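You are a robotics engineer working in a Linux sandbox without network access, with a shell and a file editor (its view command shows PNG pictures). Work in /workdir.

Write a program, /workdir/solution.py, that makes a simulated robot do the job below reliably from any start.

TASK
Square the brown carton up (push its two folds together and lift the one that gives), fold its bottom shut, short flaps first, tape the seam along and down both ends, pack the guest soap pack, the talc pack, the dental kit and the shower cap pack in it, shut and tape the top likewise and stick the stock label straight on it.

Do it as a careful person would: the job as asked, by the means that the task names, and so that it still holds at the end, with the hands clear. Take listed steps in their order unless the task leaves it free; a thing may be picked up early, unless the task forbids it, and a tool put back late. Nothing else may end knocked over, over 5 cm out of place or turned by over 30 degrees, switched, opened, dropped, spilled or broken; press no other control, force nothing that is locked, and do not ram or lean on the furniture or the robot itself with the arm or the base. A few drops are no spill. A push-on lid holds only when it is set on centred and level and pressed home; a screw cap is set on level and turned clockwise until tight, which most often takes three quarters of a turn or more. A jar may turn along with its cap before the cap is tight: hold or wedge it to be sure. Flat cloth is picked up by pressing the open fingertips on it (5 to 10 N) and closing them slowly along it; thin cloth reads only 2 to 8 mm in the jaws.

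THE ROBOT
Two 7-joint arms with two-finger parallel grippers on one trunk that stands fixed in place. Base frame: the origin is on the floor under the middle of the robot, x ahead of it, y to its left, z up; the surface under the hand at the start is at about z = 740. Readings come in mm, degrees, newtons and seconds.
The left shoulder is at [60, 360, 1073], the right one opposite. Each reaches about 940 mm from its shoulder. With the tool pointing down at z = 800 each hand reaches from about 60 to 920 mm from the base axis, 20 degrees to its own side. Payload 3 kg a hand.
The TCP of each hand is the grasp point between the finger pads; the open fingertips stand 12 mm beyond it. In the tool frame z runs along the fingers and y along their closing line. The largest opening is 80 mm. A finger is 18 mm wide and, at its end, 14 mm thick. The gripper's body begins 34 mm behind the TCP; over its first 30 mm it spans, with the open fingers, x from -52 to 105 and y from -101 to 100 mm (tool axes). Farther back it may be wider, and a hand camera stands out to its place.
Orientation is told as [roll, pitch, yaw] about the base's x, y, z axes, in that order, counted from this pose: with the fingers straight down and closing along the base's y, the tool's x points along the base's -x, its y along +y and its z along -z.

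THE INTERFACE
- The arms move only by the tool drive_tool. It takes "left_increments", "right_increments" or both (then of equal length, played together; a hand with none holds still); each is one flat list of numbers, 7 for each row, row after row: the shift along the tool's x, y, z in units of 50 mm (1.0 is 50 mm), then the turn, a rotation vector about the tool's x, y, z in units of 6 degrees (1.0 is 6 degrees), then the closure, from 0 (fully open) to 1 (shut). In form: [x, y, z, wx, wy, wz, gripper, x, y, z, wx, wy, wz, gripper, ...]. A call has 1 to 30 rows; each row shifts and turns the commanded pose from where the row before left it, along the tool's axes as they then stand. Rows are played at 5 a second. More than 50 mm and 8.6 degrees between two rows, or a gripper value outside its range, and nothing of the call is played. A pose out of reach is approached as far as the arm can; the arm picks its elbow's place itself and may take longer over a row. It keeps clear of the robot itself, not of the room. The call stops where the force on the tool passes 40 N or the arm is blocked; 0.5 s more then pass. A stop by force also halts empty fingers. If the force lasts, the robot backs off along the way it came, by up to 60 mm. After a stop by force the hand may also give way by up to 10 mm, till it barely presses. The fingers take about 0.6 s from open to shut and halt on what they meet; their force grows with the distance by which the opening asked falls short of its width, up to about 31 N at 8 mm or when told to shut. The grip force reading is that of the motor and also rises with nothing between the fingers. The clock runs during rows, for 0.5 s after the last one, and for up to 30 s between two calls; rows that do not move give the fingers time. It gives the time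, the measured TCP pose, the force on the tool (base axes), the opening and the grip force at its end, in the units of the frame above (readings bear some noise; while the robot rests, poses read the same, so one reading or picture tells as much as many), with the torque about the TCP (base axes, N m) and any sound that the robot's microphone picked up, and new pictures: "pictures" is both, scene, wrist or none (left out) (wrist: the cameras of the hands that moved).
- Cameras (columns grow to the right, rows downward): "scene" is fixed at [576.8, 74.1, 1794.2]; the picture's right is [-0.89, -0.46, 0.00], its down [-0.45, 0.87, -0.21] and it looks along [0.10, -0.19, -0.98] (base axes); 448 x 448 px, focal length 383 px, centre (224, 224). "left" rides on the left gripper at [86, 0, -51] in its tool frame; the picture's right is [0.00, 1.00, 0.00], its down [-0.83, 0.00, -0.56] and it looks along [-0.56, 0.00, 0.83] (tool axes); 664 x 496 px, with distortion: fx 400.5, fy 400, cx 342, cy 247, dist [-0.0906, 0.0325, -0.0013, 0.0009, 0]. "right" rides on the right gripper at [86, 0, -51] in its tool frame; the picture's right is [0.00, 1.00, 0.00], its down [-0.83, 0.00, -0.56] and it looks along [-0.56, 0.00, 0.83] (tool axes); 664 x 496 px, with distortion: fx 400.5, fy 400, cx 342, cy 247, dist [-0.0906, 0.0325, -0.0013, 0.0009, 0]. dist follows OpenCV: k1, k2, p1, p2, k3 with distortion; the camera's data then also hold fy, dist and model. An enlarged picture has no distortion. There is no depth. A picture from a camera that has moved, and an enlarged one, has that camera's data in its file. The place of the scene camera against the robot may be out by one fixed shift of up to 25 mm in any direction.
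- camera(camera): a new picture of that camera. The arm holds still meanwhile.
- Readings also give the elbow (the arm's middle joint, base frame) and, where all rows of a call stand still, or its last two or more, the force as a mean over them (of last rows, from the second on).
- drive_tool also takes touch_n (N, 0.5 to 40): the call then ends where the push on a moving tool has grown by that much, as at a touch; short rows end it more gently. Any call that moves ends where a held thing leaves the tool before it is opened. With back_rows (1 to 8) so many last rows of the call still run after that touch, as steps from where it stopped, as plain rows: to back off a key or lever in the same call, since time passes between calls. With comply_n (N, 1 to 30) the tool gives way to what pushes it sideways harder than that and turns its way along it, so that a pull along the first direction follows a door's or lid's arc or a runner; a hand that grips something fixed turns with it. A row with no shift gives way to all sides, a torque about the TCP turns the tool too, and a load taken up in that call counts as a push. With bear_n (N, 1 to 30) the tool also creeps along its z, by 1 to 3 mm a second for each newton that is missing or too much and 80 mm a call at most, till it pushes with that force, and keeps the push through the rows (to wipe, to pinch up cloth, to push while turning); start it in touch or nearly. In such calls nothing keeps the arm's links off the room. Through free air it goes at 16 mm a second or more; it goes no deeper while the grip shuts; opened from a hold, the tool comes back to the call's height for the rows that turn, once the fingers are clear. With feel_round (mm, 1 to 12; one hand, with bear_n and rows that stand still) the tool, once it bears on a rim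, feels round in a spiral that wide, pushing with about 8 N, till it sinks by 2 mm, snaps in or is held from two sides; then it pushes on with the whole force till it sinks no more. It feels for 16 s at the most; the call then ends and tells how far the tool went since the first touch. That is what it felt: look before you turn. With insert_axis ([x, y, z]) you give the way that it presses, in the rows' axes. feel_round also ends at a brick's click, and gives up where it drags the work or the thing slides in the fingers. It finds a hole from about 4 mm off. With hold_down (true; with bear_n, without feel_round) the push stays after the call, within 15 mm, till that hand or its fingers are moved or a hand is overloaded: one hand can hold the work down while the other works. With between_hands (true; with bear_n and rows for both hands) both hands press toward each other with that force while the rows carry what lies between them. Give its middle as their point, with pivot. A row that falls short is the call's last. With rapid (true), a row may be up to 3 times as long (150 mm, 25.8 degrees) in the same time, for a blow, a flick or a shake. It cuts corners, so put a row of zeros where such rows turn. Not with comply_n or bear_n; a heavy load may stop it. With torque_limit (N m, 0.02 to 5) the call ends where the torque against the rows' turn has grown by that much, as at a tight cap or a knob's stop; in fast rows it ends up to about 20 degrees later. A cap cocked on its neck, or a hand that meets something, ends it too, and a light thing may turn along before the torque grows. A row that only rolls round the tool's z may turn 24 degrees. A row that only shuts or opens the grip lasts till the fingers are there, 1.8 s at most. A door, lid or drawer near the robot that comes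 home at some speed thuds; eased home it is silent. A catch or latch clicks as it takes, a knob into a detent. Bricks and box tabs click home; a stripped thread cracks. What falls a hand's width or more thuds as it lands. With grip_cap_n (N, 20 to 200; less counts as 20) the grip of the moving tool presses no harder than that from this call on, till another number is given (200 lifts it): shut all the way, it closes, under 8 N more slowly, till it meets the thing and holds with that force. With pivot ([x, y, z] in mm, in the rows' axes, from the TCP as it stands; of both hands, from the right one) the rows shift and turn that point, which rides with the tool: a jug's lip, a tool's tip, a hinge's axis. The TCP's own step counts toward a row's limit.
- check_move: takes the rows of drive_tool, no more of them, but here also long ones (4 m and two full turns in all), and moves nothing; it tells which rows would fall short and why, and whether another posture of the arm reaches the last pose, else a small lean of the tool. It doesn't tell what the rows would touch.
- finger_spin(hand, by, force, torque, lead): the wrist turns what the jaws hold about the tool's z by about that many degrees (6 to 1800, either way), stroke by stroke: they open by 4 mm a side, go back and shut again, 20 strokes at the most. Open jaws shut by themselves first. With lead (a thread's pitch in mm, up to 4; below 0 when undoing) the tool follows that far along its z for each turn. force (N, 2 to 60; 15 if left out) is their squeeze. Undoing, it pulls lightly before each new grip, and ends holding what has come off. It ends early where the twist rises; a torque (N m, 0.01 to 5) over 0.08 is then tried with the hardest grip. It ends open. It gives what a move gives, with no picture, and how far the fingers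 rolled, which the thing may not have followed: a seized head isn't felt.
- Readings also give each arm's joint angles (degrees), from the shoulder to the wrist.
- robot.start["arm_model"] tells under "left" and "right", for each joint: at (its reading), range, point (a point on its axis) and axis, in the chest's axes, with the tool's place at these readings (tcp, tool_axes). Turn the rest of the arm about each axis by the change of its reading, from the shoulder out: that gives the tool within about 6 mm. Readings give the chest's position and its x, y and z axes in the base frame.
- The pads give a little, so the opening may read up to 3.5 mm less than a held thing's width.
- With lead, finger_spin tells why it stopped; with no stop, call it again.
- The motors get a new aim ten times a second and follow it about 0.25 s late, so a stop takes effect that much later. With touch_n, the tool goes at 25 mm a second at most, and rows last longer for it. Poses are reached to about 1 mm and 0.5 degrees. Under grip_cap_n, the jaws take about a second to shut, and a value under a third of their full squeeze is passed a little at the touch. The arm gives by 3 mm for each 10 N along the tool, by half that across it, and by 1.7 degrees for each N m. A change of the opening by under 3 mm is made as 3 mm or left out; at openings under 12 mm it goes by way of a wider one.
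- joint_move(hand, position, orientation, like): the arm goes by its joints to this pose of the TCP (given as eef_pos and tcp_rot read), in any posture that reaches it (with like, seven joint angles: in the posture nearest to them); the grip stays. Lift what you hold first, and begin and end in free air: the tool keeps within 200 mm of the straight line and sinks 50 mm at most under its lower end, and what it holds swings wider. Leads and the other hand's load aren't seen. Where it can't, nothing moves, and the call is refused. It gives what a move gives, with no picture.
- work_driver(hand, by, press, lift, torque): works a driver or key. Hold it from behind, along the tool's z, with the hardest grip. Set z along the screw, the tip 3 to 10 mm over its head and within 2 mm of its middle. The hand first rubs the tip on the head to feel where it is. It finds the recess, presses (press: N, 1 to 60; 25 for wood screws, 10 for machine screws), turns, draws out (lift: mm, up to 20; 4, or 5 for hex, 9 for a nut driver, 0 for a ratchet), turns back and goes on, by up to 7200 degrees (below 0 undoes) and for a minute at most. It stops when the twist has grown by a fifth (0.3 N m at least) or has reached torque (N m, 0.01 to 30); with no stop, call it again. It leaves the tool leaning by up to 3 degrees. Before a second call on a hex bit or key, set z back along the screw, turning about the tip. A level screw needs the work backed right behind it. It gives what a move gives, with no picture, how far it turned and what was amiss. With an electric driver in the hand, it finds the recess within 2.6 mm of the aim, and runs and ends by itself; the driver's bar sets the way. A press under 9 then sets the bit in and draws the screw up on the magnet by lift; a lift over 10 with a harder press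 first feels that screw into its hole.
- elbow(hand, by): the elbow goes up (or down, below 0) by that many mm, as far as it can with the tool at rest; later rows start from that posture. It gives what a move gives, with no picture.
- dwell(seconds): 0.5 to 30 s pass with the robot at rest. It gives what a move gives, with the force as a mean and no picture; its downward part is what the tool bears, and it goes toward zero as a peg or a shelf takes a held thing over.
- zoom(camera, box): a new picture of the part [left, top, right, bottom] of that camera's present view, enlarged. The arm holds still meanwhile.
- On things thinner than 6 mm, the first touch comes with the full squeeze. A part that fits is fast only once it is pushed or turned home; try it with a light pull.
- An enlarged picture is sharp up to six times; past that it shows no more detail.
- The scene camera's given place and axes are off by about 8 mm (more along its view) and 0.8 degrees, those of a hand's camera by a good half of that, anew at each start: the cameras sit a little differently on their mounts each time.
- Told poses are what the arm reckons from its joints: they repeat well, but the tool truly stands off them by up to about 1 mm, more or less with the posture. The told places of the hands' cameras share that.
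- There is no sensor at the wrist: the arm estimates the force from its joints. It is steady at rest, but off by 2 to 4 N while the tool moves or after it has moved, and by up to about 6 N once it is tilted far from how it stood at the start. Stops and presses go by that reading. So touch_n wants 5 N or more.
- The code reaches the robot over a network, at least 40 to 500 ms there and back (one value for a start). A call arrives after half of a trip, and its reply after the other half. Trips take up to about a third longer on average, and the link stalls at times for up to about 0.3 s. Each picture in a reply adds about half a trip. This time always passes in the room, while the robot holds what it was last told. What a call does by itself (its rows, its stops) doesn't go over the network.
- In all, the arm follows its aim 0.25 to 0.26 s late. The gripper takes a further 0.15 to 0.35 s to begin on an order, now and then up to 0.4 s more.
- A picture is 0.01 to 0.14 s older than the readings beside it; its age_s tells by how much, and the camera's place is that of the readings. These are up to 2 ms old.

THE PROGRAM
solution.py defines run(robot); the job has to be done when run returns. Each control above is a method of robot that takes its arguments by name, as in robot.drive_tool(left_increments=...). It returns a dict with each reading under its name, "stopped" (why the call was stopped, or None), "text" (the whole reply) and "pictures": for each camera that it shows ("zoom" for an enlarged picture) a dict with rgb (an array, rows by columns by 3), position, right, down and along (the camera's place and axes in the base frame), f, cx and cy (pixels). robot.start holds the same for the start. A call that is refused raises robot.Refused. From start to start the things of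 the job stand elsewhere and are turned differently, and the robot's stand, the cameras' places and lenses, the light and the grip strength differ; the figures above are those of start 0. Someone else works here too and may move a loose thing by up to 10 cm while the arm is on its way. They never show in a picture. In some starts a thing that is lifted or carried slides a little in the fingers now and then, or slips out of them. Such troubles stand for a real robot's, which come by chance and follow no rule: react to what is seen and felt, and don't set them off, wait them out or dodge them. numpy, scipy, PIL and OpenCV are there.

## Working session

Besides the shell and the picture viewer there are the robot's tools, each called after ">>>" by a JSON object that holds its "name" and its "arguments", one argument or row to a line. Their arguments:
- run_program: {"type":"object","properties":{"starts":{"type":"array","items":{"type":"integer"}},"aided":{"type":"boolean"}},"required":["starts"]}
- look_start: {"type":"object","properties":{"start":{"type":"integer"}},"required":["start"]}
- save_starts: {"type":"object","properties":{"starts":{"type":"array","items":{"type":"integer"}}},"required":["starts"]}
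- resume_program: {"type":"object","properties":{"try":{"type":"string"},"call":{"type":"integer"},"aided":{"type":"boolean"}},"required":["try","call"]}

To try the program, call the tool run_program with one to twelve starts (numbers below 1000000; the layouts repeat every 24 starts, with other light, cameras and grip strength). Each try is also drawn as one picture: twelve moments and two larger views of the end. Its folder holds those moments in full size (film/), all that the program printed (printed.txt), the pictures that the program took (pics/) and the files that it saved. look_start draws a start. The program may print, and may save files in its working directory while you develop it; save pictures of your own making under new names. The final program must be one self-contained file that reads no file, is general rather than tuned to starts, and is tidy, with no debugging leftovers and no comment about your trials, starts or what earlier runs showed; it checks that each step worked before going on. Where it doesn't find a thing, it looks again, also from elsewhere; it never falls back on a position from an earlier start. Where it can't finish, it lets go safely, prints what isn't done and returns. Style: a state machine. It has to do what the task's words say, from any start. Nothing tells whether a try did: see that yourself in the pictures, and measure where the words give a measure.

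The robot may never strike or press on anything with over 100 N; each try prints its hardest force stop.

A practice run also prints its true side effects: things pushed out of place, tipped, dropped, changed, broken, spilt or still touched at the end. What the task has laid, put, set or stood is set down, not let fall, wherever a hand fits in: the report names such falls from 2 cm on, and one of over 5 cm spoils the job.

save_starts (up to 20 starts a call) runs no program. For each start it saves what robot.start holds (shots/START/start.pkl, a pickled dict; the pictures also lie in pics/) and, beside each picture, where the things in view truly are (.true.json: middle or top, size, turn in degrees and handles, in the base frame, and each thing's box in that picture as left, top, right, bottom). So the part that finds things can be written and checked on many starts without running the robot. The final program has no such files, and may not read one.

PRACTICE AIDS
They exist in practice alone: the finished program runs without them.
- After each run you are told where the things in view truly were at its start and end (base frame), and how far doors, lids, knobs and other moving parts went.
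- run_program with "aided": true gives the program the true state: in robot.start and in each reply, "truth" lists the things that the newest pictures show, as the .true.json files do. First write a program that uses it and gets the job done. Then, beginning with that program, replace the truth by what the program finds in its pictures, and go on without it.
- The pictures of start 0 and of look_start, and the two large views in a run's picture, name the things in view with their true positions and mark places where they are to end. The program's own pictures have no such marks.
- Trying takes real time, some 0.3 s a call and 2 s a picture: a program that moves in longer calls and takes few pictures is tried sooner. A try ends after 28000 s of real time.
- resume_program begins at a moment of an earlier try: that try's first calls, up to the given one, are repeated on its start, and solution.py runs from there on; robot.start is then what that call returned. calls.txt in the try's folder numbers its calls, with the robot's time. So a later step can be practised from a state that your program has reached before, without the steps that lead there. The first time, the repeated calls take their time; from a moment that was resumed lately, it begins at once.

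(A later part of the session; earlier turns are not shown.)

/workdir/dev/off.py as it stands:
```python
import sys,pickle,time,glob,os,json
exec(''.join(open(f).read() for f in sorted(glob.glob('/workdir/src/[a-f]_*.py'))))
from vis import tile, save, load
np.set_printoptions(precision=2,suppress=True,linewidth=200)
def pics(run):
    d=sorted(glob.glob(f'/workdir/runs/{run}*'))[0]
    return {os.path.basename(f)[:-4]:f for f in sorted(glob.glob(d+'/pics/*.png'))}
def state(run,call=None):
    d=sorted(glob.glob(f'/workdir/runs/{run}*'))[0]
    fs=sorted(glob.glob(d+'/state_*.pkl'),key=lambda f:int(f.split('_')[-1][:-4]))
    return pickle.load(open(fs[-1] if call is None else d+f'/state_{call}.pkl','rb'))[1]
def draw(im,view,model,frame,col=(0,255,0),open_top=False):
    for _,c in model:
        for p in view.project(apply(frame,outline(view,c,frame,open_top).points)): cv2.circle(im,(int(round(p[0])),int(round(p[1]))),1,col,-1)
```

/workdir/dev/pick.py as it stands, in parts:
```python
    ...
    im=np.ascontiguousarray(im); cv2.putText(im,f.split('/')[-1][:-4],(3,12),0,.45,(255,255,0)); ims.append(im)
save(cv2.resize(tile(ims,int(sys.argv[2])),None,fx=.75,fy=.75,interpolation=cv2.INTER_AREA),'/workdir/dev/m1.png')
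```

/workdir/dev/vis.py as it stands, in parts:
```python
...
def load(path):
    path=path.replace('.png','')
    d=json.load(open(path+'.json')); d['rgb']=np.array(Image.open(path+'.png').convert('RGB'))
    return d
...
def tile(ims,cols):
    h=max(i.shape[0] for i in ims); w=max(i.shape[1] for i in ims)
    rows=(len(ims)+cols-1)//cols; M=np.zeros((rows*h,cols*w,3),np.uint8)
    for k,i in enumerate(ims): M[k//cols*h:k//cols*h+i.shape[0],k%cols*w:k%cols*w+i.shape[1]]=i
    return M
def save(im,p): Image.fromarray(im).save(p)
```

>>> {"name": "run_program", "arguments": {
  "starts": [112,113,114,115,116,117,118,119,120,121,122,123],
  "aided": false
}}

```text
start 112: the program ran to its end; ended at 913 s after 419 calls; force stops 0; side effects: none; picture: runs/096_start112/film.png
truly, at the start (base frame, mm): guest soap pack middle [416.0, 75.0, 756.0], turned 44.0 degrees; brown carton inside top [437.0, -159.0, 818.0], turned -107.0 degrees; talc pack middle [543.0, 147.0, 757.0], turned -74.0 degrees; dental kit middle [680.0, -105.0, 754.0], turned -58.0 degrees; shower cap pack middle [638.0, 232.0, 754.0], turned 30.0 degrees; stock label middle [648.0, 53.0, 815.0], turned -84.0 degrees; brown carton back top flap middle [520.0, -342.0, 751.0], turned to 0.0 degrees (shut 90.0, open 0.0); label feeder middle [674.0, 55.0, 777.0], turned -84.0 degrees; brown carton back wall middle [435.0, -315.0, 751.0], turned to 178.0 degrees (shut 90.0, open 0.0); brown carton front top flap middle [564.0, -198.0, 742.0], turned to 0.0 degrees (shut 90.0, open 0.0); brown carton left top flap middle [571.0, -164.0, 748.0], turned to 0.0 degrees (shut 90.0, open 0.0); brown carton left wall middle [490.0, -139.0, 748.0], turned to 2.0 degrees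 (shut 90.0, open 0.0); leaflet middle [855.0, -312.0, 873.0], turned -87.0 degrees; brown carton back bottom flap middle [350.0, -289.0, 751.0], turned to 0.0 degrees (shut 90.0, open 0.0); blue tape gun middle [545.0, -591.0, 769.0], turned 10.0 degrees; brown carton front bottom flap middle [394.0, -146.0, 742.0], turned to 0.0 degrees (shut 90.0, open 0.0)
truly, at the end (base frame, mm): brown carton middle [567.0, -331.0, 792.0], turned -173.0 degrees; stock label middle [561.0, -218.0, 845.0], turned -83.0 degrees; brown carton back top flap middle [551.0, -217.0, 843.0], turned to 90.2 degrees (shut 90.0, open 0.0); brown carton front top flap middle [563.0, -293.0, 843.0], turned to 90.2 degrees (shut 90.0, open 0.0); brown carton back wall middle [546.0, -179.0, 792.0], turned to 91.1 degrees (shut 90.0, open 0.0); brown carton left top flap middle [630.0, -246.0, 839.0], turned to 89.9 degrees (shut 90.0, open 0.0); brown carton right top flap middle [484.0, -263.0, 839.0], turned to 89.9 degrees (shut 90.0, open 0.0); blue tape gun middle [552.0, -592.0, 769.0], turned 9.0 degrees; label feeder middle [674.0, 55.0, 777.0], turned -84.0 degrees; brown carton left wall middle [668.0, -241.0, 792.0], turned to 88.9 degrees (shut 90.0, open 0.0); brown carton right wall middle [446.0, -269.0, 792.0], turned to 88.9 degrees (shut 90.0, open 0.0); brown carton back bottom flap middle [551.0, -217.0, 742.0], turned to 90.0 degrees (shut 90.0, open 0.0); brown carton front bottom flap middle [563.0, -293.0, 742.0], turned to 90.0 degrees (shut 90.0, open 0.0); leaflet middle [877.0, -316.0, 873.0], turned -81.0 degrees
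truly, parts that move: brown carton back top flap turns from 90 (shut) to 0 (open) degrees: 0 at the start, -75.1 to 90.3 on the way, 90.2 at the end; brown carton back wall turns from 90 (shut) to 0 (open) degrees: 178 at the start, 47.4 to 178 on the way, 91.1 at the end; brown carton front top flap turns from 90 (shut) to 0 (open) degrees: 0 at the start, -72.9 to 90.3 on the way, 90.2 at the end; brown carton left top flap turns from 90 (shut) to 0 (open) degrees: 0 at the start, -74.8 to 138.7 on the way, 89.9 at the end; brown carton left wall turns from 90 (shut) to 0 (open) degrees: 2 at the start, 2 to 132.6 on the way, 88.9 at the end; brown carton back bottom flap turns from 90 (shut) to 0 (open) degrees: 0 at the start, 0 to 90.3 on the way, 90 at the end; brown carton front bottom flap turns from 90 (shut) to 0 (open) degrees: 0 at the start, 0 to 90.3 on the way, 90 at the end; brown carton right top flap turns from 90 (shut) to 0 (open) degrees: -0 at the start, -75.5 to 143.4 on the way, 89.9 at the end

start 113: the program ran to its end; ended at 926 s after 421 calls; force stops 0; side effects: none; picture: runs/096_start113/film.png
truly, at the start (base frame, mm): brown carton middle [720.0, -225.0, 742.0], turned -90.0 degrees; guest soap pack middle [572.0, -44.0, 756.0], turned -19.0 degrees; brown carton inside top [675.0, -225.0, 818.0], turned -90.0 degrees; talc pack middle [729.0, 181.0, 757.0], turned -66.0 degrees; dental kit middle [731.0, 20.0, 754.0], turned 164.0 degrees; shower cap pack middle [583.0, 140.0, 754.0], turned -135.0 degrees; stock label middle [845.0, 0.0, 815.0], turned -90.0 degrees; brown carton back bottom flap middle [631.0, -375.0, 751.0], turned to 0.0 degrees (shut 90.0, open 0.0); brown carton back wall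 middle [720.0, -375.0, 751.0], turned to 178.0 degrees (shut 90.0, open 0.0); brown carton front bottom flap middle [631.0, -225.0, 742.0], turned to 0.0 degrees (shut 90.0, open 0.0); brown carton left bottom flap middle [635.0, -190.0, 748.0], turned to 0.0 degrees (shut 90.0, open 0.0); brown carton left wall middle [720.0, -190.0, 748.0], turned to 2.0 degrees (shut 90.0, open 0.0); brown carton back top flap middle [809.0, -375.0, 751.0], turned to 0.0 degrees (shut 90.0, open 0.0); brown carton front top flap middle [809.0, -225.0, 742.0], turned to 0.0 degrees (shut 90.0, open 0.0); brown carton left top flap middle [805.0, -190.0, 748.0], turned to 0.0 degrees (shut 90.0, open 0.0); label feeder middle [871.0, 0.0, 777.0], turned -90.0 degrees
truly, at the end (base frame, mm): brown carton middle [638.0, -236.0, 792.0], turned -173.0 degrees; stock label middle [628.0, -123.0, 845.0], turned -84.0 degrees; brown carton front top flap middle [634.0, -198.0, 843.0], turned to 90.1 degrees (shut 90.0, open 0.0); brown carton back top flap middle [625.0, -121.0, 843.0], turned to 90.2 degrees (shut 90.0, open 0.0); brown carton back wall middle [621.0, -83.0, 792.0], turned to 90.1 degrees (shut 90.0, open 0.0); brown carton left top flap middle [703.0, -151.0, 839.0], turned to 89.9 degrees (shut 90.0, open 0.0); brown carton right top flap middle [556.0, -168.0, 839.0], turned to 89.9 degrees (shut 90.0, open 0.0); brown carton left wall middle [741.0, -147.0, 792.0], turned to 89.9 degrees (shut 90.0, open 0.0); brown carton right wall middle [518.0, -172.0, 792.0], turned to 89.9 degrees (shut 90.0, open 0.0); brown carton front bottom flap middle [634.0, -198.0, 742.0], turned to 90.0 degrees (shut 90.0, open 0.0); brown carton back bottom flap middle [625.0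, -121.0, 742.0], turned to 90.0 degrees (shut 90.0, open 0.0); label feeder middle [871.0, 0.0, 777.0], turned -90.0 degrees; blue tape gun middle [742.0, -636.0, 769.0], turned 9.0 degrees
truly, parts that move: brown carton back bottom flap turns from 90 (shut) to 0 (open) degrees: 0 at the start, 0 to 90.3 on the way, 90 at the end; brown carton back wall turns from 90 (shut) to 0 (open) degrees: 178 at the start, 45 to 178 on the way, 90.1 at the end; brown carton front bottom flap turns from 90 (shut) to 0 (open) degrees: 0 at the start, 0 to 90.3 on the way, 90 at the end; brown carton left bottom flap turns from 90 (shut) to 0 (open) degrees: 0 at the start, 0 to 144 on the way, 89.7 at the end; brown carton left wall turns from 90 (shut) to 0 (open) degrees: 2 at the start, 2 to 135 on the way, 89.9 at the end; brown carton back top flap turns from 90 (shut) to 0 (open) degrees: 0 at the start, -75 to 90.3 on the way, 90.2 at the end; brown carton front top flap turns from 90 (shut) to 0 (open) degrees: 0 at the start, -73.5 to 90.3 on the way, 90.1 at the end; brown carton left top flap turns from 90 (shut) to 0 (open) degrees: 0 at the start, -75.2 to 138.6 on the way, 89.9 at the end

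start 114: the program ran to its end; ended at 1521 s after 669 calls; force stops 0; side effects: none; picture: runs/096_start114/film.png
truly, at the start (base frame, mm): brown carton middle [724.0, -234.0, 742.0], turned -102.0 degrees; guest soap pack middle [649.0, -10.0, 756.0], turned -104.0 degrees; brown carton inside top [680.0, -225.0, 818.0], turned -102.0 degrees; talc pack middle [741.0, 210.0, 757.0], turned 88.0 degrees; dental kit middle [776.0, 35.0, 754.0], turned 141.0 degrees; shower cap pack middle [620.0, 119.0, 754.0], turned -102.0 degrees; stock label middle [903.0, -31.0, 815.0], turned -93.0 degrees; brown carton back bottom flap middle [606.0, -362.0, 751.0], turned to 0.0 degrees (shut 90.0, open 0.0); brown carton back wall middle [693.0, -381.0, 751.0], turned to 178.0 degrees (shut 90.0, open 0.0); brown carton front bottom flap middle [637.0, -216.0, 742.0], turned to 0.0 degrees (shut 90.0, open 0.0); brown carton left bottom flap middle [648.0, -182.0, 748.0], turned to 0.0 degrees (shut 90.0, open 0.0); brown carton back top flap middle [780.0, -399.0, 751.0], turned to 0.0 degrees (shut 90.0, open 0.0); brown carton left wall middle [731.0, -199.0, 748.0], turned to 2.0 degrees (shut 90.0, open 0.0); brown carton front top flap middle [811.0, -252.0, 742.0], turned to 0.0 degrees (shut 90.0, open 0.0); brown carton left top flap middle [814.0, -217.0, 748.0], turned to 0.0 degrees (shut 90.0, open 0.0); label feeder middle [929.0, -32.0, 777.0], turned -93.0 degrees
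truly, at the end (base frame, mm): brown carton middle [672.0, -231.0, 792.0], turned 176.0 degrees; stock label middle [674.0, -117.0, 845.0], turned -93.0 degrees; brown carton back top flap middle [677.0, -116.0, 843.0], turned to 90.2 degrees (shut 90.0, open 0.0); brown carton front top flap middle [675.0, -193.0, 843.0], turned to 90.1 degrees (shut 90.0, open 0.0); brown carton back wall middle [680.0, -78.0, 792.0], turned to 91.1 degrees (shut 90.0, open 0.0); brown carton left top flap middle [750.0, -160.0, 839.0], turned to 89.9 degrees (shut 90.0, open 0.0); brown carton right top flap middle [603.0, -149.0, 839.0], turned to 89.9 degrees (shut 90.0, open 0.0); brown carton left wall middle [788.0, -161.0, 792.0], turned to 88.9 degrees (shut 90.0, open 0.0); brown carton right wall middle [564.0, -147.0, 792.0], turned to 88.9 degrees (shut 90.0, open 0.0); brown carton front bottom flap middle [675.0, -193.0, 742.0], turned to 90.0 degrees (shut 90.0, open 0.0); label feeder middle [929.0, -32.0, 777.0], turned -93.0 degrees; blue tape gun middle [814.0, -661.0, 769.0], turned 21.0 degrees
truly, parts that move: brown carton back bottom flap turns from 90 (shut) to 0 (open) degrees: 0 at the start, 0 to 90.3 on the way, 90 at the end; brown carton back wall turns from 90 (shut) to 0 (open) degrees: 178 at the start, 45 to 178 on the way, 91.1 at the end; brown carton front bottom flap turns from 90 (shut) to 0 (open) degrees: 0 at the start, 0 to 90.3 on the way, 90 at the end; brown carton left bottom flap turns from 90 (shut) to 0 (open) degrees: 0 at the start, 0 to 143.1 on the way, 89.7 at the end; brown carton back top flap turns from 90 (shut) to 0 (open) degrees: 0 at the start, -75.4 to 90.3 on the way, 90.2 at the end; brown carton left wall turns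 from 90 (shut) to 0 (open) degrees: 2 at the start, 2 to 135 on the way, 88.9 at the end; brown carton front top flap turns from 90 (shut) to 0 (open) degrees: 0 at the start, -73.5 to 90.3 on the way, 90.1 at the end; brown carton left top flap turns from 90 (shut) to 0 (open) degrees: 0 at the start, -74.9 to 138.7 on the way, 89.9 at the end
Trouble in tape: the gun has slipped in the fingers
Trouble in tape: the gun has slipped in the fingers
Trouble in tape: the gun has slipped in the fingers
Trouble in tape: the gun has slipped in the fingers
Trouble in tape: the gun has slipped in the fingers

start 115: the program ran to its end; ended at 1000 s after 458 calls; force stops 0; side effects: none; picture: runs/096_start115/film.png
truly, at the start (base frame, mm): brown carton middle [545.0, -194.0, 742.0], turned -71.0 degrees; guest soap pack middle [622.0, -1.0, 756.0], turned 99.0 degrees; brown carton inside top [503.0, -209.0, 818.0], turned -71.0 degrees; talc pack middle [735.0, 225.0, 757.0], turned 133.0 degrees; dental kit middle [596.0, 188.0, 754.0], turned -63.0 degrees; shower cap pack middle [482.0, 180.0, 754.0], turned 100.0 degrees; stock label middle [754.0, 28.0, 815.0], turned -81.0 degrees; brown carton left bottom flap middle [453.0, -189.0, 748.0], turned to 0.0 degrees (shut 90.0, open 0.0); brown carton left wall middle [534.0, -161.0, 748.0], turned to 2.0 degrees (shut 90.0, open 0.0); brown carton front bottom flap middle [461.0, -223.0, 742.0], turned to 0.0 degrees (shut 90.0, open 0.0); brown carton back wall middle [595.0, -335.0, 751.0], turned to 178.0 degrees (shut 90.0, open 0.0); brown carton back bottom flap middle [511.0, -365.0, 751.0], turned to 0.0 degrees (shut 90.0, open 0.0); brown carton left top flap middle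 [614.0, -133.0, 748.0], turned to 0.0 degrees (shut 90.0, open 0.0); brown carton front top flap middle [629.0, -165.0, 742.0], turned to 0.0 degrees (shut 90.0, open 0.0); brown carton back top flap middle [678.0, -306.0, 751.0], turned to 0.0 degrees (shut 90.0, open 0.0); blue tape gun middle [704.0, -529.0, 769.0], turned 3.0 degrees
truly, at the end (base frame, mm): brown carton middle [574.0, -272.0, 792.0], turned -169.0 degrees; stock label middle [547.0, -167.0, 845.0], turned -79.0 degrees; brown carton front top flap middle [567.0, -235.0, 843.0], turned to 90.1 degrees (shut 90.0, open 0.0); brown carton back top flap middle [549.0, -159.0, 843.0], turned to 90.2 degrees (shut 90.0, open 0.0); brown carton back wall middle [541.0, -122.0, 792.0], turned to 91.0 degrees (shut 90.0, open 0.0); brown carton left top flap middle [630.0, -183.0, 839.0], turned to 89.9 degrees (shut 90.0, open 0.0); brown carton right top flap middle [485.0, -211.0, 839.0], turned to 89.9 degrees (shut 90.0, open 0.0); blue tape gun middle [711.0, -530.0, 769.0], turned 2.0 degrees; brown carton left wall middle [667.0, -175.0, 792.0], turned to 89.0 degrees (shut 90.0, open 0.0); brown carton right wall middle [448.0, -219.0, 792.0], turned to 89.0 degrees (shut 90.0, open 0.0); brown carton front bottom flap middle [567.0, -235.0, 742.0], turned to 90.0 degrees (shut 90.0, open 0.0); brown carton back bottom flap middle [549.0, -159.0, 742.0], turned to 90.0 degrees (shut 90.0, open 0.0); label feeder middle [780.0, 32.0, 777.0], turned -81.0 degrees
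truly, parts that move: brown carton left bottom flap turns from 90 (shut) to 0 (open) degrees: 0 at the start, 0 to 144.2 on the way, 89.7 at the end; brown carton left wall turns from 90 (shut) to 0 (open) degrees: 2 at the start, 2 to 135 on the way, 89 at the end; brown carton front bottom flap turns from 90 (shut) to 0 (open) degrees: 0 at the start, -0.1 to 90.3 on the way, 90 at the end; brown carton back wall turns from 90 (shut) to 0 (open) degrees: 178 at the start, 45 to 178 on the way, 91 at the end; brown carton back bottom flap turns from 90 (shut) to 0 (open) degrees: 0 at the start, 0 to 90.3 on the way, 90 at the end; brown carton left top flap turns from 90 (shut) to 0 (open) degrees: 0 at the start, -74.9 to 138.7 on the way, 89.9 at the end; brown carton front top flap turns from 90 (shut) to 0 (open) degrees: 0 at the start, -73.7 to 90.3 on the way, 90.1 at the end; brown carton back top flap turns from 90 (shut) to 0 (open) degrees: 0 at the start, -75.8 to 90.3 on the way, 90.2 at the end
Trouble in pack: the shower cap pack is not in the fingers
Trouble in pack: stopped in row 11 (left hand): the held thing left the tool; the commanded pose is now the measured one

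start 116: the program ran to its end; ended at 950 s after 431 calls; force stops 0; side effects: none; picture: runs/096_start116/film.png
truly, at the start (base frame, mm): brown carton middle [690.0, -149.0, 742.0], turned -117.0 degrees; guest soap pack middle [507.0, 98.0, 756.0], turned -127.0 degrees; brown carton inside top [650.0, -128.0, 818.0], turned -117.0 degrees; talc pack middle [501.0, -32.0, 757.0], turned -139.0 degrees; dental kit middle [759.0, 226.0, 754.0], turned -10.0 degrees; shower cap pack middle [574.0, 252.0, 754.0], turned 63.0 degrees; stock label middle [729.0, 99.0, 815.0], turned -108.0 degrees; brown carton back bottom flap middle [542.0, -241.0, 751.0], turned to 0.0 degrees (shut 90.0, open 0.0); brown carton back wall middle [621.0, -282.0, 751.0], turned to 178.0 degrees (shut 90.0, open 0.0); brown carton front bottom flap middle [611.0, -108.0, 742.0], turned to 0.0 degrees (shut 90.0, open 0.0); brown carton left bottom flap middle [630.0, -79.0, 748.0], turned to 0.0 degrees (shut 90.0, open 0.0); brown carton left wall middle [706.0, -117.0, 748.0], turned to 2.0 degrees (shut 90.0, open 0.0); brown carton back top flap middle [700.0, -323.0, 751.0], turned to 0.0 degrees (shut 90.0, open 0.0); brown carton front top flap middle [769.0, -189.0, 742.0], turned to 0.0 degrees (shut 90.0, open 0.0); brown carton left top flap middle [781.0, -156.0, 748.0], turned to 0.0 degrees (shut 90.0, open 0.0); label feeder middle [754.0, 91.0, 777.0], turned -108.0 degrees
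truly, at the end (base frame, mm): brown carton middle [604.0, -281.0, 792.0], turned -180.0 degrees; stock label middle [606.0, -166.0, 845.0], turned -90.0 degrees; brown carton front top flap middle [604.0, -243.0, 843.0], turned to 90.1 degrees (shut 90.0, open 0.0); brown carton back top flap middle [601.0, -165.0, 843.0], turned to 90.2 degrees (shut 90.0, open 0.0); brown carton back wall middle [601.0, -127.0, 792.0], turned to 91.1 degrees (shut 90.0, open 0.0); brown carton left top flap middle [677.0, -204.0, 839.0], turned to 89.9 degrees (shut 90.0, open 0.0); brown carton right top flap middle [529.0, -204.0, 839.0], turned to 89.9 degrees (shut 90.0, open 0.0); blue tape gun middle [657.0, -540.0, 769.0], turned 8.0 degrees; label feeder middle [754.0, 91.0, 777.0], turned -108.0 degrees; brown carton left wall middle [715.0, -204.0, 792.0], turned to 88.9 degrees (shut 90.0, open 0.0); brown carton right wall middle [491.0, -204.0, 792.0], turned to 88.9 degrees (shut 90.0, open 0.0)
truly, parts that move: brown carton back bottom flap turns from 90 (shut) to 0 (open) degrees: 0 at the start, 0 to 90.3 on the way, 90 at the end; brown carton back wall turns from 90 (shut) to 0 (open) degrees: 178 at the start, 45 to 178 on the way, 91.1 at the end; brown carton front bottom flap turns from 90 (shut) to 0 (open) degrees: 0 at the start, -0.3 to 90.3 on the way, 90 at the end; brown carton left bottom flap turns from 90 (shut) to 0 (open) degrees: 0 at the start, 0 to 145.3 on the way, 89.7 at the end; brown carton left wall turns from 90 (shut) to 0 (open) degrees: 2 at the start, 2 to 135 on the way, 88.9 at the end; brown carton back top flap turns from 90 (shut) to 0 (open) degrees: 0 at the start, -75 to 90.3 on the way, 90.2 at the end; brown carton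 front top flap turns from 90 (shut) to 0 (open) degrees: 0 at the start, -73.8 to 90.3 on the way, 90.1 at the end; brown carton left top flap turns from 90 (shut) to 0 (open) degrees: 0 at the start, -76.4 to 138.7 on the way, 89.9 at the end

start 117: the program ran to its end; ended at 993 s after 439 calls; force stops 0; side effects: none; picture: runs/096_start117/film.png
truly, at the start (base frame, mm): brown carton middle [648.0, -271.0, 742.0], turned -92.0 degrees; guest soap pack middle [769.0, -43.0, 756.0], turned -90.0 degrees; brown carton inside top [603.0, -269.0, 818.0], turned -92.0 degrees; talc pack middle [607.0, -4.0, 757.0], turned -115.0 degrees; dental kit middle [686.0, -65.0, 754.0], turned -86.0 degrees; shower cap pack middle [582.0, 106.0, 754.0], turned 54.0 degrees; stock label middle [871.0, -49.0, 815.0], turned -109.0 degrees; brown carton front bottom flap middle [559.0, -267.0, 742.0], turned to 0.0 degrees (shut 90.0, open 0.0); brown carton left bottom flap middle [564.0, -232.0, 748.0], turned to 0.0 degrees (shut 90.0, open 0.0); brown carton back bottom flap middle [553.0, -417.0, 751.0], turned to 0.0 degrees (shut 90.0, open 0.0); brown carton right bottom flap middle [555.0, -452.0, 744.0], turned to -0.0 degrees (shut 90.0, open 0.0); brown carton left wall middle [649.0, -236.0, 748.0], turned to 2.0 degrees (shut 90.0, open 0.0); brown carton back wall middle [642.0, -421.0, 751.0], turned to 178.0 degrees (shut 90.0, open 0.0); brown carton left top flap middle [734.0, -239.0, 748.0], turned to 0.0 degrees (shut 90.0, open 0.0); brown carton front top flap middle [736.0, -274.0, 742.0], turned to 0.0 degrees (shut 90.0, open 0.0); brown carton back top flap middle [730.0, -424.0, 751.0], turned to 0.0 degrees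 (shut 90.0, open 0.0)
truly, at the end (base frame, mm): brown carton middle [626.0, -263.0, 792.0], turned -178.0 degrees; stock label middle [623.0, -151.0, 845.0], turned -89.0 degrees; brown carton back top flap middle [621.0, -148.0, 843.0], turned to 90.2 degrees (shut 90.0, open 0.0); brown carton front top flap middle [625.0, -225.0, 843.0], turned to 90.2 degrees (shut 90.0, open 0.0); brown carton back wall middle [620.0, -110.0, 792.0], turned to 90.9 degrees (shut 90.0, open 0.0); brown carton left top flap middle [697.0, -185.0, 839.0], turned to 89.9 degrees (shut 90.0, open 0.0); brown carton right top flap middle [549.0, -188.0, 839.0], turned to 89.9 degrees (shut 90.0, open 0.0); brown carton left wall middle [735.0, -183.0, 792.0], turned to 89.1 degrees (shut 90.0, open 0.0); brown carton right wall middle [511.0, -190.0, 792.0], turned to 89.1 degrees (shut 90.0, open 0.0); brown carton back bottom flap middle [621.0, -148.0, 742.0], turned to 90.0 degrees (shut 90.0, open 0.0); brown carton front bottom flap middle [625.0, -225.0, 742.0], turned to 90.0 degrees (shut 90.0, open 0.0); label feeder middle [895.0, -57.0, 777.0], turned -109.0 degrees
truly, parts that move: brown carton front bottom flap turns from 90 (shut) to 0 (open) degrees: 0 at the start, -0.2 to 90.3 on the way, 90 at the end; brown carton left bottom flap turns from 90 (shut) to 0 (open) degrees: 0 at the start, 0 to 141.2 on the way, 89.7 at the end; brown carton back bottom flap turns from 90 (shut) to 0 (open) degrees: 0 at the start, 0 to 90.3 on the way, 90 at the end; brown carton right bottom flap turns from 90 (shut) to 0 (open) degrees: -0 at the start, -0 to 143.2 on the way, 89.7 at the end; brown carton left wall turns from 90 (shut) to 0 (open) degrees: 2 at the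 start, 2 to 135 on the way, 89.1 at the end; brown carton back wall turns from 90 (shut) to 0 (open) degrees: 178 at the start, 45 to 178 on the way, 90.9 at the end; brown carton left top flap turns from 90 (shut) to 0 (open) degrees: 0 at the start, -74.9 to 138.7 on the way, 89.9 at the end; brown carton front top flap turns from 90 (shut) to 0 (open) degrees: 0 at the start, -74 to 90.3 on the way, 90.2 at the end

start 118: the program ran to its end; ended at 998 s after 456 calls; force stops 0; side effects: none; picture: runs/096_start118/film.png
truly, at the start (base frame, mm): brown carton middle [670.0, -75.0, 742.0], turned -90.0 degrees; guest soap pack middle [564.0, 201.0, 756.0], turned -179.0 degrees; brown carton inside top [625.0, -75.0, 818.0], turned -90.0 degrees; talc pack middle [767.0, 280.0, 757.0], turned -146.0 degrees; dental kit middle [708.0, 109.0, 754.0], turned 79.0 degrees; shower cap pack middle [610.0, 302.0, 754.0], turned 86.0 degrees; stock label middle [795.0, 150.0, 815.0], turned -90.0 degrees; brown carton back bottom flap middle [581.0, -225.0, 751.0], turned to 0.0 degrees (shut 90.0, open 0.0); brown carton front bottom flap middle [581.0, -75.0, 742.0], turned to 0.0 degrees (shut 90.0, open 0.0); brown carton back wall middle [670.0, -225.0, 751.0], turned to 178.0 degrees (shut 90.0, open 0.0); brown carton left bottom flap middle [585.0, -40.0, 748.0], turned to 0.0 degrees (shut 90.0, open 0.0); brown carton left wall middle [670.0, -40.0, 748.0], turned to 2.0 degrees (shut 90.0, open 0.0); brown carton back top flap middle [759.0, -225.0, 751.0], turned to 0.0 degrees (shut 90.0, open 0.0); brown carton front top flap middle [759.0, -75.0, 742.0], turned to 0.0 degrees (shut 90.0, open 0.0); brown carton left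 top flap middle [755.0, -40.0, 748.0], turned to 0.0 degrees (shut 90.0, open 0.0)
truly, at the end (base frame, mm): brown carton middle [605.0, -163.0, 792.0], turned -179.0 degrees; stock label middle [609.0, -51.0, 845.0], turned -90.0 degrees; brown carton front top flap middle [605.0, -125.0, 843.0], turned to 90.2 degrees (shut 90.0, open 0.0); brown carton back top flap middle [601.0, -48.0, 843.0], turned to 90.2 degrees (shut 90.0, open 0.0); brown carton back wall middle [600.0, -10.0, 792.0], turned to 91.0 degrees (shut 90.0, open 0.0); brown carton left top flap middle [676.0, -86.0, 839.0], turned to 89.9 degrees (shut 90.0, open 0.0); brown carton right top flap middle [529.0, -87.0, 839.0], turned to 89.9 degrees (shut 90.0, open 0.0); brown carton left wall middle [715.0, -84.0, 792.0], turned to 89.0 degrees (shut 90.0, open 0.0); brown carton right wall middle [491.0, -88.0, 792.0], turned to 89.0 degrees (shut 90.0, open 0.0); brown carton front bottom flap middle [605.0, -125.0, 742.0], turned to 90.0 degrees (shut 90.0, open 0.0); brown carton back bottom flap middle [601.0, -48.0, 742.0], turned to 90.0 degrees (shut 90.0, open 0.0); label feeder middle [821.0, 150.0, 777.0], turned -90.0 degrees; blue tape gun middle [691.0, -486.0, 769.0], turned 9.0 degrees
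truly, parts that move: brown carton back bottom flap turns from 90 (shut) to 0 (open) degrees: 0 at the start, 0 to 90.3 on the way, 90 at the end; brown carton front bottom flap turns from 90 (shut) to 0 (open) degrees: 0 at the start, 0 to 90.3 on the way, 90 at the end; brown carton back wall turns from 90 (shut) to 0 (open) degrees: 178 at the start, 45 to 178 on the way, 91 at the end; brown carton left bottom flap turns from 90 (shut) to 0 (open) degrees: 0 at the start, 0 to 143.1 on the way, 89.7 at the end; brown carton left wall turns from 90 (shut) to 0 (open) degrees: 2 at the start, 2 to 135 on the way, 89 at the end; brown carton back top flap turns from 90 (shut) to 0 (open) degrees: 0 at the start, -74.8 to 90.3 on the way, 90.2 at the end; brown carton front top flap turns from 90 (shut) to 0 (open) degrees: 0 at the start, -74.4 to 90.3 on the way, 90.2 at the end; brown carton left top flap turns from 90 (shut) to 0 (open) degrees: 0 at the start, -75 to 138.7 on the way, 89.9 at the end

start 119: the program ran to its end; ended at 981 s after 427 calls; force stops 0; side effects: none; picture: runs/096_start119/film.png
truly, at the start (base frame, mm): brown carton middle [720.0, -125.0, 742.0], turned -90.0 degrees; guest soap pack middle [731.0, 327.0, 756.0], turned -89.0 degrees; brown carton inside top [675.0, -125.0, 818.0], turned -90.0 degrees; talc pack middle [596.0, 298.0, 757.0], turned -110.0 degrees; dental kit middle [747.0, 103.0, 754.0], turned 120.0 degrees; shower cap pack middle [646.0, 192.0, 754.0], turned 102.0 degrees; stock label middle [845.0, 100.0, 815.0], turned -90.0 degrees; brown carton back bottom flap middle [631.0, -275.0, 751.0], turned to 0.0 degrees (shut 90.0, open 0.0); brown carton front bottom flap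 middle [631.0, -125.0, 742.0], turned to 0.0 degrees (shut 90.0, open 0.0); brown carton right bottom flap middle [635.0, -310.0, 744.0], turned to -0.0 degrees (shut 90.0, open 0.0); brown carton left bottom flap middle [635.0, -90.0, 748.0], turned to 0.0 degrees (shut 90.0, open 0.0); brown carton back wall middle [720.0, -275.0, 751.0], turned to 178.0 degrees (shut 90.0, open 0.0); brown carton left wall middle [720.0, -90.0, 748.0], turned to 2.0 degrees (shut 90.0, open 0.0); brown carton back top flap middle [809.0, -275.0, 751.0], turned to 0.0 degrees (shut 90.0, open 0.0); brown carton front top flap middle [809.0, -125.0, 742.0], turned to 0.0 degrees (shut 90.0, open 0.0); brown carton left top flap middle [805.0, -90.0, 748.0], turned to 0.0 degrees (shut 90.0, open 0.0)
truly, at the end (base frame, mm): brown carton middle [650.0, -223.0, 792.0], turned -179.0 degrees; stock label middle [653.0, -111.0, 845.0], turned -90.0 degrees; brown carton back top flap middle [645.0, -108.0, 843.0], turned to 90.2 degrees (shut 90.0, open 0.0); brown carton front top flap middle [649.0, -185.0, 843.0], turned to 90.2 degrees (shut 90.0, open 0.0); brown carton back wall middle [644.0, -69.0, 792.0], turned to 91.1 degrees (shut 90.0, open 0.0); brown carton left top flap middle [721.0, -146.0, 839.0], turned to 89.9 degrees (shut 90.0, open 0.0); brown carton right top flap middle [574.0, -147.0, 839.0], turned to 89.9 degrees (shut 90.0, open 0.0); brown carton left wall middle [759.0, -144.0, 792.0], turned to 88.9 degrees (shut 90.0, open 0.0); brown carton right wall middle [535.0, -148.0, 792.0], turned to 88.9 degrees (shut 90.0, open 0.0); brown carton back bottom flap middle [645.0, -108.0, 742.0], turned to 90.0 degrees (shut 90.0, open 0.0); brown carton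 front bottom flap middle [649.0, -185.0, 742.0], turned to 90.0 degrees (shut 90.0, open 0.0); blue tape gun middle [741.0, -537.0, 769.0], turned 9.0 degrees; label feeder middle [871.0, 100.0, 777.0], turned -90.0 degrees
truly, parts that move: brown carton back bottom flap turns from 90 (shut) to 0 (open) degrees: 0 at the start, 0 to 90.3 on the way, 90 at the end; brown carton front bottom flap turns from 90 (shut) to 0 (open) degrees: 0 at the start, -0.2 to 90.3 on the way, 90 at the end; brown carton right bottom flap turns from 90 (shut) to 0 (open) degrees: -0 at the start, -0 to 143.2 on the way, 89.7 at the end; brown carton left bottom flap turns from 90 (shut) to 0 (open) degrees: 0 at the start, 0 to 144.3 on the way, 89.7 at the end; brown carton back wall turns from 90 (shut) to 0 (open) degrees: 178 at the start, 45 to 178 on the way, 91.1 at the end; brown carton left wall turns from 90 (shut) to 0 (open) degrees: 2 at the start, 2 to 135 on the way, 88.9 at the end; brown carton back top flap turns from 90 (shut) to 0 (open) degrees: 0 at the start, -74.6 to 90.3 on the way, 90.2 at the end; brown carton front top flap turns from 90 (shut) to 0 (open) degrees: 0 at the start, -73.9 to 90.3 on the way, 90.2 at the end

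start 120: the program ran to its end; ended at 979 s after 456 calls; force stops 0; side effects: none; picture: runs/096_start120/film.png
truly, at the start (base frame, mm): brown carton middle [736.0, -215.0, 742.0], turned -87.0 degrees; guest soap pack middle [600.0, 36.0, 756.0], turned -112.0 degrees; brown carton inside top [692.0, -217.0, 818.0], turned -87.0 degrees; talc pack middle [702.0, 232.0, 757.0], turned 49.0 degrees; dental kit middle [717.0, -20.0, 754.0], turned -122.0 degrees; shower cap pack middle [586.0, 151.0, 754.0], turned 29.0 degrees; stock label middle [843.0, 124.0, 815.0], turned -56.0 degrees; brown carton back bottom flap middle [656.0, -370.0, 751.0], turned to 0.0 degrees (shut 90.0, open 0.0); brown carton right bottom flap middle [662.0, -404.0, 744.0], turned to -0.0 degrees (shut 90.0, open 0.0); brown carton front bottom flap middle [647.0, -220.0, 742.0], turned to 0.0 degrees (shut 90.0, open 0.0); brown carton left bottom flap middle [649.0, -185.0, 748.0], turned to 0.0 degrees (shut 90.0, open 0.0); brown carton back wall middle [745.0, -364.0, 751.0], turned to 178.0 degrees (shut 90.0, open 0.0); brown carton left wall middle [734.0, -180.0, 748.0], turned to 2.0 degrees (shut 90.0, open 0.0); label feeder middle [865.0, 139.0, 777.0], turned -56.0 degrees; brown carton back top flap middle [834.0, -359.0, 751.0], turned to 0.0 degrees (shut 90.0, open 0.0); brown carton front top flap middle [825.0, -209.0, 742.0], turned to 0.0 degrees (shut 90.0, open 0.0)
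truly, at the end (base frame, mm): brown carton middle [648.0, -229.0, 792.0], turned 177.0 degrees; stock label middle [662.0, -115.0, 845.0], turned -93.0 degrees; brown carton front top flap middle [650.0, -191.0, 843.0], turned to 90.1 degrees (shut 90.0, open 0.0); brown carton back top flap middle [651.0, -113.0, 843.0], turned to 90.2 degrees (shut 90.0, open 0.0); brown carton back wall middle [653.0, -75.0, 792.0], turned to 91.0 degrees (shut 90.0, open 0.0); brown carton left top flap middle [724.0, -156.0, 839.0], turned to 89.9 degrees (shut 90.0, open 0.0); brown carton right top flap middle [577.0, -148.0, 839.0], turned to 89.9 degrees (shut 90.0, open 0.0); brown carton left wall middle [762.0, -157.0, 792.0], turned to 89.0 degrees (shut 90.0, open 0.0); brown carton right wall middle [539.0, -147.0, 792.0], turned to 89.0 degrees (shut 90.0, open 0.0); label feeder middle [865.0, 138.0, 777.0], turned -56.0 degrees; brown carton front bottom flap middle [650.0, -191.0, 742.0], turned to 90.0 degrees (shut 90.0, open 0.0); blue tape gun middle [743.0, -600.0, 769.0], turned -2.0 degrees
truly, parts that move: brown carton back bottom flap turns from 90 (shut) to 0 (open) degrees: 0 at the start, 0 to 90.3 on the way, 90 at the end; brown carton right bottom flap turns from 90 (shut) to 0 (open) degrees: -0 at the start, -0 to 142.9 on the way, 89.7 at the end; brown carton front bottom flap turns from 90 (shut) to 0 (open) degrees: 0 at the start, -0.2 to 90.3 on the way, 90 at the end; brown carton left bottom flap turns from 90 (shut) to 0 (open) degrees: 0 at the start, 0 to 142.4 on the way, 89.7 at the end; brown carton back wall turns from 90 (shut) to 0 (open) degrees: 178 at the start, 45 to 178 on the way, 91 at the end; brown carton left wall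 turns from 90 (shut) to 0 (open) degrees: 2 at the start, 2 to 135 on the way, 89 at the end; brown carton back top flap turns from 90 (shut) to 0 (open) degrees: 0 at the start, -74.7 to 90.3 on the way, 90.2 at the end; brown carton front top flap turns from 90 (shut) to 0 (open) degrees: 0 at the start, -74.2 to 90.3 on the way, 90.1 at the end
Trouble in pack: the talc pack is not in the fingers

start 121: the program ran to its end; ended at 1315 s after 556 calls; force stops 0; side effects: none; picture: runs/096_start121/film.png
truly, at the start (base frame, mm): brown carton middle [696.0, -190.0, 742.0], turned -93.0 degrees; guest soap pack middle [490.0, 92.0, 756.0], turned 52.0 degrees; brown carton inside top [651.0, -188.0, 818.0], turned -93.0 degrees; talc pack middle [725.0, 215.0, 757.0], turned 79.0 degrees; dental kit middle [612.0, -33.0, 754.0], turned -179.0 degrees; shower cap pack middle [544.0, 216.0, 754.0], turned -146.0 degrees; stock label middle [745.0, 50.0, 815.0], turned -90.0 degrees; brown carton front bottom flap middle [607.0, -186.0, 742.0], turned to 0.0 degrees (shut 90.0, open 0.0); brown carton left bottom flap middle [613.0, -151.0, 748.0], turned to 0.0 degrees (shut 90.0, open 0.0); brown carton left wall middle [697.0, -155.0, 748.0], turned to 2.0 degrees (shut 90.0, open 0.0); brown carton back bottom flap middle [600.0, -336.0, 751.0], turned to 0.0 degrees (shut 90.0, open 0.0); brown carton back wall middle [689.0, -340.0, 751.0], turned to 178.0 degrees (shut 90.0, open 0.0); brown carton left top flap middle [782.0, -159.0, 748.0], turned to 0.0 degrees (shut 90.0, open 0.0); brown carton front top flap middle [784.0, -194.0, 742.0], turned to 0.0 degrees (shut 90.0, open 0.0); brown carton back top flap middle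 [777.0, -344.0, 751.0], turned to 0.0 degrees (shut 90.0, open 0.0); label feeder middle [771.0, 50.0, 777.0], turned -90.0 degrees
truly, at the end (base frame, mm): brown carton middle [583.0, -224.0, 792.0], turned -167.0 degrees; stock label middle [556.0, -115.0, 845.0], turned -78.0 degrees; brown carton back top flap middle [554.0, -112.0, 843.0], turned to 90.2 degrees (shut 90.0, open 0.0); brown carton front top flap middle [574.0, -187.0, 843.0], turned to 90.1 degrees (shut 90.0, open 0.0); brown carton back wall middle [545.0, -75.0, 792.0], turned to 90.9 degrees (shut 90.0, open 0.0); brown carton left top flap middle [636.0, -133.0, 839.0], turned to 89.9 degrees (shut 90.0, open 0.0); brown carton right top flap middle [492.0, -166.0, 839.0], turned to 89.9 degrees (shut 90.0, open 0.0); brown carton left wall middle [673.0, -123.0, 792.0], turned to 89.1 degrees (shut 90.0, open 0.0); brown carton right wall middle [455.0, -175.0, 792.0], turned to 89.1 degrees (shut 90.0, open 0.0); brown carton back bottom flap middle [554.0, -112.0, 742.0], turned to 90.0 degrees (shut 90.0, open 0.0); brown carton front bottom flap middle [574.0, -187.0, 742.0], turned to 90.0 degrees (shut 90.0, open 0.0); blue tape gun middle [637.0, -589.0, 769.0], turned 8.0 degrees; label feeder middle [771.0, 50.0, 777.0], turned -90.0 degrees; leaflet middle [989.0, -270.0, 873.0], turned -90.0 degrees
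truly, parts that move: brown carton front bottom flap turns from 90 (shut) to 0 (open) degrees: 0 at the start, -0.2 to 90.3 on the way, 90 at the end; brown carton left bottom flap turns from 90 (shut) to 0 (open) degrees: 0 at the start, 0 to 142.1 on the way, 89.7 at the end; brown carton left wall turns from 90 (shut) to 0 (open) degrees: 2 at the start, 2 to 135 on the way, 89.1 at the end; brown carton back bottom flap turns from 90 (shut) to 0 (open) degrees: 0 at the start, 0 to 90.3 on the way, 90 at the end; brown carton back wall turns from 90 (shut) to 0 (open) degrees: 178 at the start, 45 to 178 on the way, 90.9 at the end; brown carton left top flap turns from 90 (shut) to 0 (open) degrees: 0 at the start, -75.9 to 138.8 on the way, 89.9 at the end; brown carton front top flap turns from 90 (shut) to 0 (open) degrees: 0 at the start, -74.2 to 90.3 on the way, 90.1 at the end; brown carton back top flap turns from 90 (shut) to 0 (open) degrees: 0 at the start, -74.9 to 90.3 on the way, 90.2 at the end
Trouble in tape: the gun has slid to the fingertips
Trouble in tape: stopped in row 30 (right hand): the held thing left the tool; the commanded pose is now the measured one

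start 122: the program ran to its end; ended at 1070 s after 462 calls; force stops 0; side effects: none; picture: runs/096_start122/film.png
truly, at the start (base frame, mm): brown carton middle [545.0, -319.0, 742.0], turned -92.0 degrees; guest soap pack middle [515.0, -61.0, 756.0], turned 32.0 degrees; brown carton inside top [501.0, -318.0, 818.0], turned -92.0 degrees; talc pack middle [500.0, 142.0, 757.0], turned 104.0 degrees; dental kit middle [645.0, -127.0, 754.0], turned 42.0 degrees; shower cap pack middle [588.0, 38.0, 754.0], turned 99.0 degrees; stock label middle [776.0, -70.0, 815.0], turned -74.0 degrees; brown carton back bottom flap middle [452.0, -466.0, 751.0], turned to 0.0 degrees (shut 90.0, open 0.0); brown carton front bottom flap middle [456.0, -317.0, 742.0], turned to 0.0 degrees (shut 90.0, open 0.0); brown carton left bottom flap middle [461.0, -282.0, 748.0], turned to 0.0 degrees (shut 90.0, open 0.0); brown carton back wall middle [541.0, -469.0, 751.0], turned to 178.0 degrees (shut 90.0, open 0.0); brown carton left wall middle [546.0, -284.0, 748.0], turned to 2.0 degrees (shut 90.0, open 0.0); brown carton back top flap middle [629.0, -472.0, 751.0], turned to 0.0 degrees (shut 90.0, open 0.0); brown carton front top flap middle [634.0, -322.0, 742.0], turned to 0.0 degrees (shut 90.0, open 0.0); brown carton left top flap middle [631.0, -287.0, 748.0], turned to 0.0 degrees (shut 90.0, open 0.0)
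truly, at the end (base frame, mm): brown carton middle [584.0, -343.0, 792.0], turned -175.0 degrees; stock label middle [572.0, -231.0, 845.0], turned -85.0 degrees; brown carton back top flap middle [571.0, -228.0, 843.0], turned to 90.2 degrees (shut 90.0, open 0.0); brown carton front top flap middle [580.0, -305.0, 843.0], turned to 90.2 degrees (shut 90.0, open 0.0); brown carton back wall middle [567.0, -190.0, 792.0], turned to 91.0 degrees (shut 90.0, open 0.0); brown carton left top flap middle [649.0, -260.0, 839.0], turned to 89.9 degrees (shut 90.0, open 0.0); brown carton right top flap middle [502.0, -273.0, 839.0], turned to 89.9 degrees (shut 90.0, open 0.0); brown carton left wall middle [687.0, -256.0, 792.0], turned to 89.0 degrees (shut 90.0, open 0.0); brown carton right wall middle [464.0, -277.0, 792.0], turned to 89.0 degrees (shut 90.0, open 0.0); brown carton back bottom flap middle [571.0, -228.0, 742.0], turned to 90.0 degrees (shut 90.0, open 0.0); brown carton front bottom flap middle [580.0, -305.0, 742.0], turned to 90.0 degrees (shut 90.0, open 0.0); label feeder middle [801.0, -63.0, 777.0], turned -74.0 degrees; blue tape gun middle [666.0, -716.0, 769.0], turned 30.0 degrees; leaflet middle [982.0, -411.0, 873.0], turned -88.0 degrees
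truly, parts that move: brown carton back bottom flap turns from 90 (shut) to 0 (open) degrees: 0 at the start, 0 to 90.3 on the way, 90 at the end; brown carton front bottom flap turns from 90 (shut) to 0 (open) degrees: 0 at the start, -0.1 to 90.3 on the way, 90 at the end; brown carton left bottom flap turns from 90 (shut) to 0 (open) degrees: 0 at the start, 0 to 141.3 on the way, 89.7 at the end; brown carton back wall turns from 90 (shut) to 0 (open) degrees: 178 at the start, 47.8 to 178 on the way, 91 at the end; brown carton left wall turns from 90 (shut) to 0 (open) degrees: 2 at the start, 2 to 132.2 on the way, 89 at the end; brown carton back top flap turns from 90 (shut) to 0 (open) degrees: 0 at the start, -76.1 to 90.3 on the way, 90.2 at the end; brown carton front top flap turns from 90 (shut) to 0 (open) degrees: 0 at the start, -74.7 to 90.3 on the way, 90.2 at the end; brown carton left top flap turns from 90 (shut) to 0 (open) degrees: 0 at the start, -76.2 to 138.7 on the way, 89.9 at the end
Trouble in set_walls: there is nothing to press on
Trouble in set_walls: there is nothing to press on

start 123: the program ran to its end; ended at 904 s after 428 calls; force stops 0; side effects: none; picture: runs/096_start123/film.png
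truly, at the start (base frame, mm): brown carton middle [648.0, -176.0, 742.0], turned -56.0 degrees; guest soap pack middle [745.0, 182.0, 756.0], turned -166.0 degrees; brown carton inside top [611.0, -201.0, 818.0], turned -56.0 degrees; talc pack middle [809.0, 293.0, 757.0], turned -146.0 degrees; dental kit middle [602.0, 67.0, 754.0], turned -31.0 degrees; shower cap pack middle [612.0, 180.0, 754.0], turned 70.0 degrees; stock label middle [856.0, 104.0, 815.0], turned -93.0 degrees; brown carton left bottom flap middle [558.0, -195.0, 748.0], turned to 0.0 degrees (shut 90.0, open 0.0); brown carton front bottom flap middle [575.0, -226.0, 742.0], turned to 0.0 degrees (shut 90.0, open 0.0); brown carton left wall middle [628.0, -147.0, 748.0], turned to 2.0 degrees (shut 90.0, open 0.0); brown carton back bottom flap middle [659.0, -350.0, 751.0], turned to 0.0 degrees (shut 90.0, open 0.0); brown carton back wall middle [733.0, -300.0, 751.0], turned to 178.0 degrees (shut 90.0, open 0.0); brown carton left top flap middle [699.0, -99.0, 748.0], turned to 0.0 degrees (shut 90.0, open 0.0); brown carton front top flap middle [722.0, -126.0, 742.0], turned to 0.0 degrees (shut 90.0, open 0.0); brown carton back top flap middle [806.0, -250.0, 751.0], turned to 0.0 degrees (shut 90.0, open 0.0); label feeder middle [882.0, 103.0, 777.0], turned -93.0 degrees
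truly, at the end (base frame, mm): brown carton middle [645.0, -219.0, 792.0], turned -179.0 degrees; stock label middle [642.0, -103.0, 845.0], turned -89.0 degrees; brown carton front top flap middle [644.0, -181.0, 843.0], turned to 90.1 degrees (shut 90.0, open 0.0); brown carton back top flap middle [640.0, -104.0, 843.0], turned to 90.2 degrees (shut 90.0, open 0.0); brown carton back wall middle [639.0, -66.0, 792.0], turned to 90.9 degrees (shut 90.0, open 0.0); brown carton left top flap middle [716.0, -141.0, 839.0], turned to 89.9 degrees (shut 90.0, open 0.0); brown carton right top flap middle [569.0, -144.0, 839.0], turned to 89.9 degrees (shut 90.0, open 0.0); brown carton left wall middle [754.0, -140.0, 792.0], turned to 89.1 degrees (shut 90.0, open 0.0); brown carton right wall middle [530.0, -145.0, 792.0], turned to 89.1 degrees (shut 90.0, open 0.0); brown carton front bottom flap middle [644.0, -181.0, 742.0], turned to 90.0 degrees (shut 90.0, open 0.0); brown carton back bottom flap middle [640.0, -104.0, 742.0], turned to 90.0 degrees (shut 90.0, open 0.0); label feeder middle [882.0, 103.0, 777.0], turned -93.0 degrees; blue tape gun middle [782.0, -628.0, 769.0], turned 23.0 degrees
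truly, parts that move: brown carton left bottom flap turns from 90 (shut) to 0 (open) degrees: 0 at the start, 0 to 143.2 on the way, 89.7 at the end; brown carton front bottom flap turns from 90 (shut) to 0 (open) degrees: 0 at the start, -0.3 to 90.3 on the way, 90 at the end; brown carton left wall turns from 90 (shut) to 0 (open) degrees: 2 at the start, 2 to 133.4 on the way, 89.1 at the end; brown carton back bottom flap turns from 90 (shut) to 0 (open) degrees: 0 at the start, 0 to 90.3 on the way, 90 at the end; brown carton back wall turns from 90 (shut) to 0 (open) degrees: 178 at the start, 46.6 to 178 on the way, 90.9 at the end; brown carton left top flap turns from 90 (shut) to 0 (open) degrees: 0 at the start, -74.9 to 138.7 on the way, 89.9 at the end; brown carton front top flap turns from 90 (shut) to 0 (open) degrees: 0 at the start, -73.8 to 90.3 on the way, 90.1 at the end; brown carton back top flap turns from 90 (shut) to 0 (open) degrees: 0 at the start, -75.4 to 90.3 on the way, 90.2 at the end
```

```bash
cd /workdir/dev; cat > proof.py <<'EOF'
# usage: proof.py RUN start start ... : bottom tape, last packed view, final view
from off import *
run=sys.argv[1]; rows=[]
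for st in sys.argv[2:]:
    d=f'/workdir/runs/{run}_start{st}'
    fs=sorted(glob.glob(d+'/pics/*.png'),key=lambda f:int(os.path.basename(f).split('_')[0]))
    num=lambda f:int(os.path.basename(f).split('_')[0])
    pairs=[(a,b) for a,b in zip(fs,fs[1:]) if 'left' in a and 'right' in b and num(b)==num(a)+1 and num(a)>20]
    def share(f,lo,hi,smin):
        im=load(f)['rgb'][90:400,150:520]; h=cv2.cvtColor(np.ascontiguousarray(im),cv2.COLOR_RGB2HSV)
        return ((h[...,0]>=lo)&(h[...,0]<=hi)&(h[...,1]>smin)&(h[...,2]>60)).mean()
    # the tapings are the runs of right-only pictures
    rights=[num(f) for f,g in zip(fs,fs[1:]) if 'right' in f and 'right' in g]
    groups=[]
    for n in rights:
        if groups and not any(groups[-1][-1]<num(a)<n for a,b in pairs): groups[-1].append(n)
        else: groups.append([n])
    groups=[g for g in groups if len(g)>=4]
    after=lambda n:[p for p in pairs if num(p[0])>n][0]
    # the packing: longest gap between tapings
    k=int(np.argmax([b[0]-a[-1] for a,b in zip(groups,groups[1:])]))
    bottom=after(groups[k][-1])
    mid=[p for p in pairs if groups[k][-1]<num(p[0])<groups[k+1][0]]
    lefts=[num(f) for f,g in zip(fs,fs[1:]) if 'left' in f and 'left' in g and groups[k][-1]<num(f)<groups[k+1][0]]
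    packed=after(lefts[-1])
    ims=[]
    for f in (bottom[0],packed[0],packed[1],pairs[-1][0]):
        im=np.ascontiguousarray(load(f)['rgb'][40:420,110:560]); im=cv2.resize(im,None,fx=.72,fy=.72,interpolation=cv2.INTER_AREA)
        cv2.putText(im,f'{st} '+os.path.basename(f)[:-4],(3,14),0,.5,(255,0,0),1); ims.append(im)
    rows+=ims
save(tile(rows,4),'/workdir/dev/m1.png')
EOF
python3 proof.py 096 112 113 114 115; cp m1.png m2.png; python3 proof.py 096 116 117 118 119; cp m1.png m3.png; python3 proof.py 096 120 121 122 123
```

```text
(no output)
```

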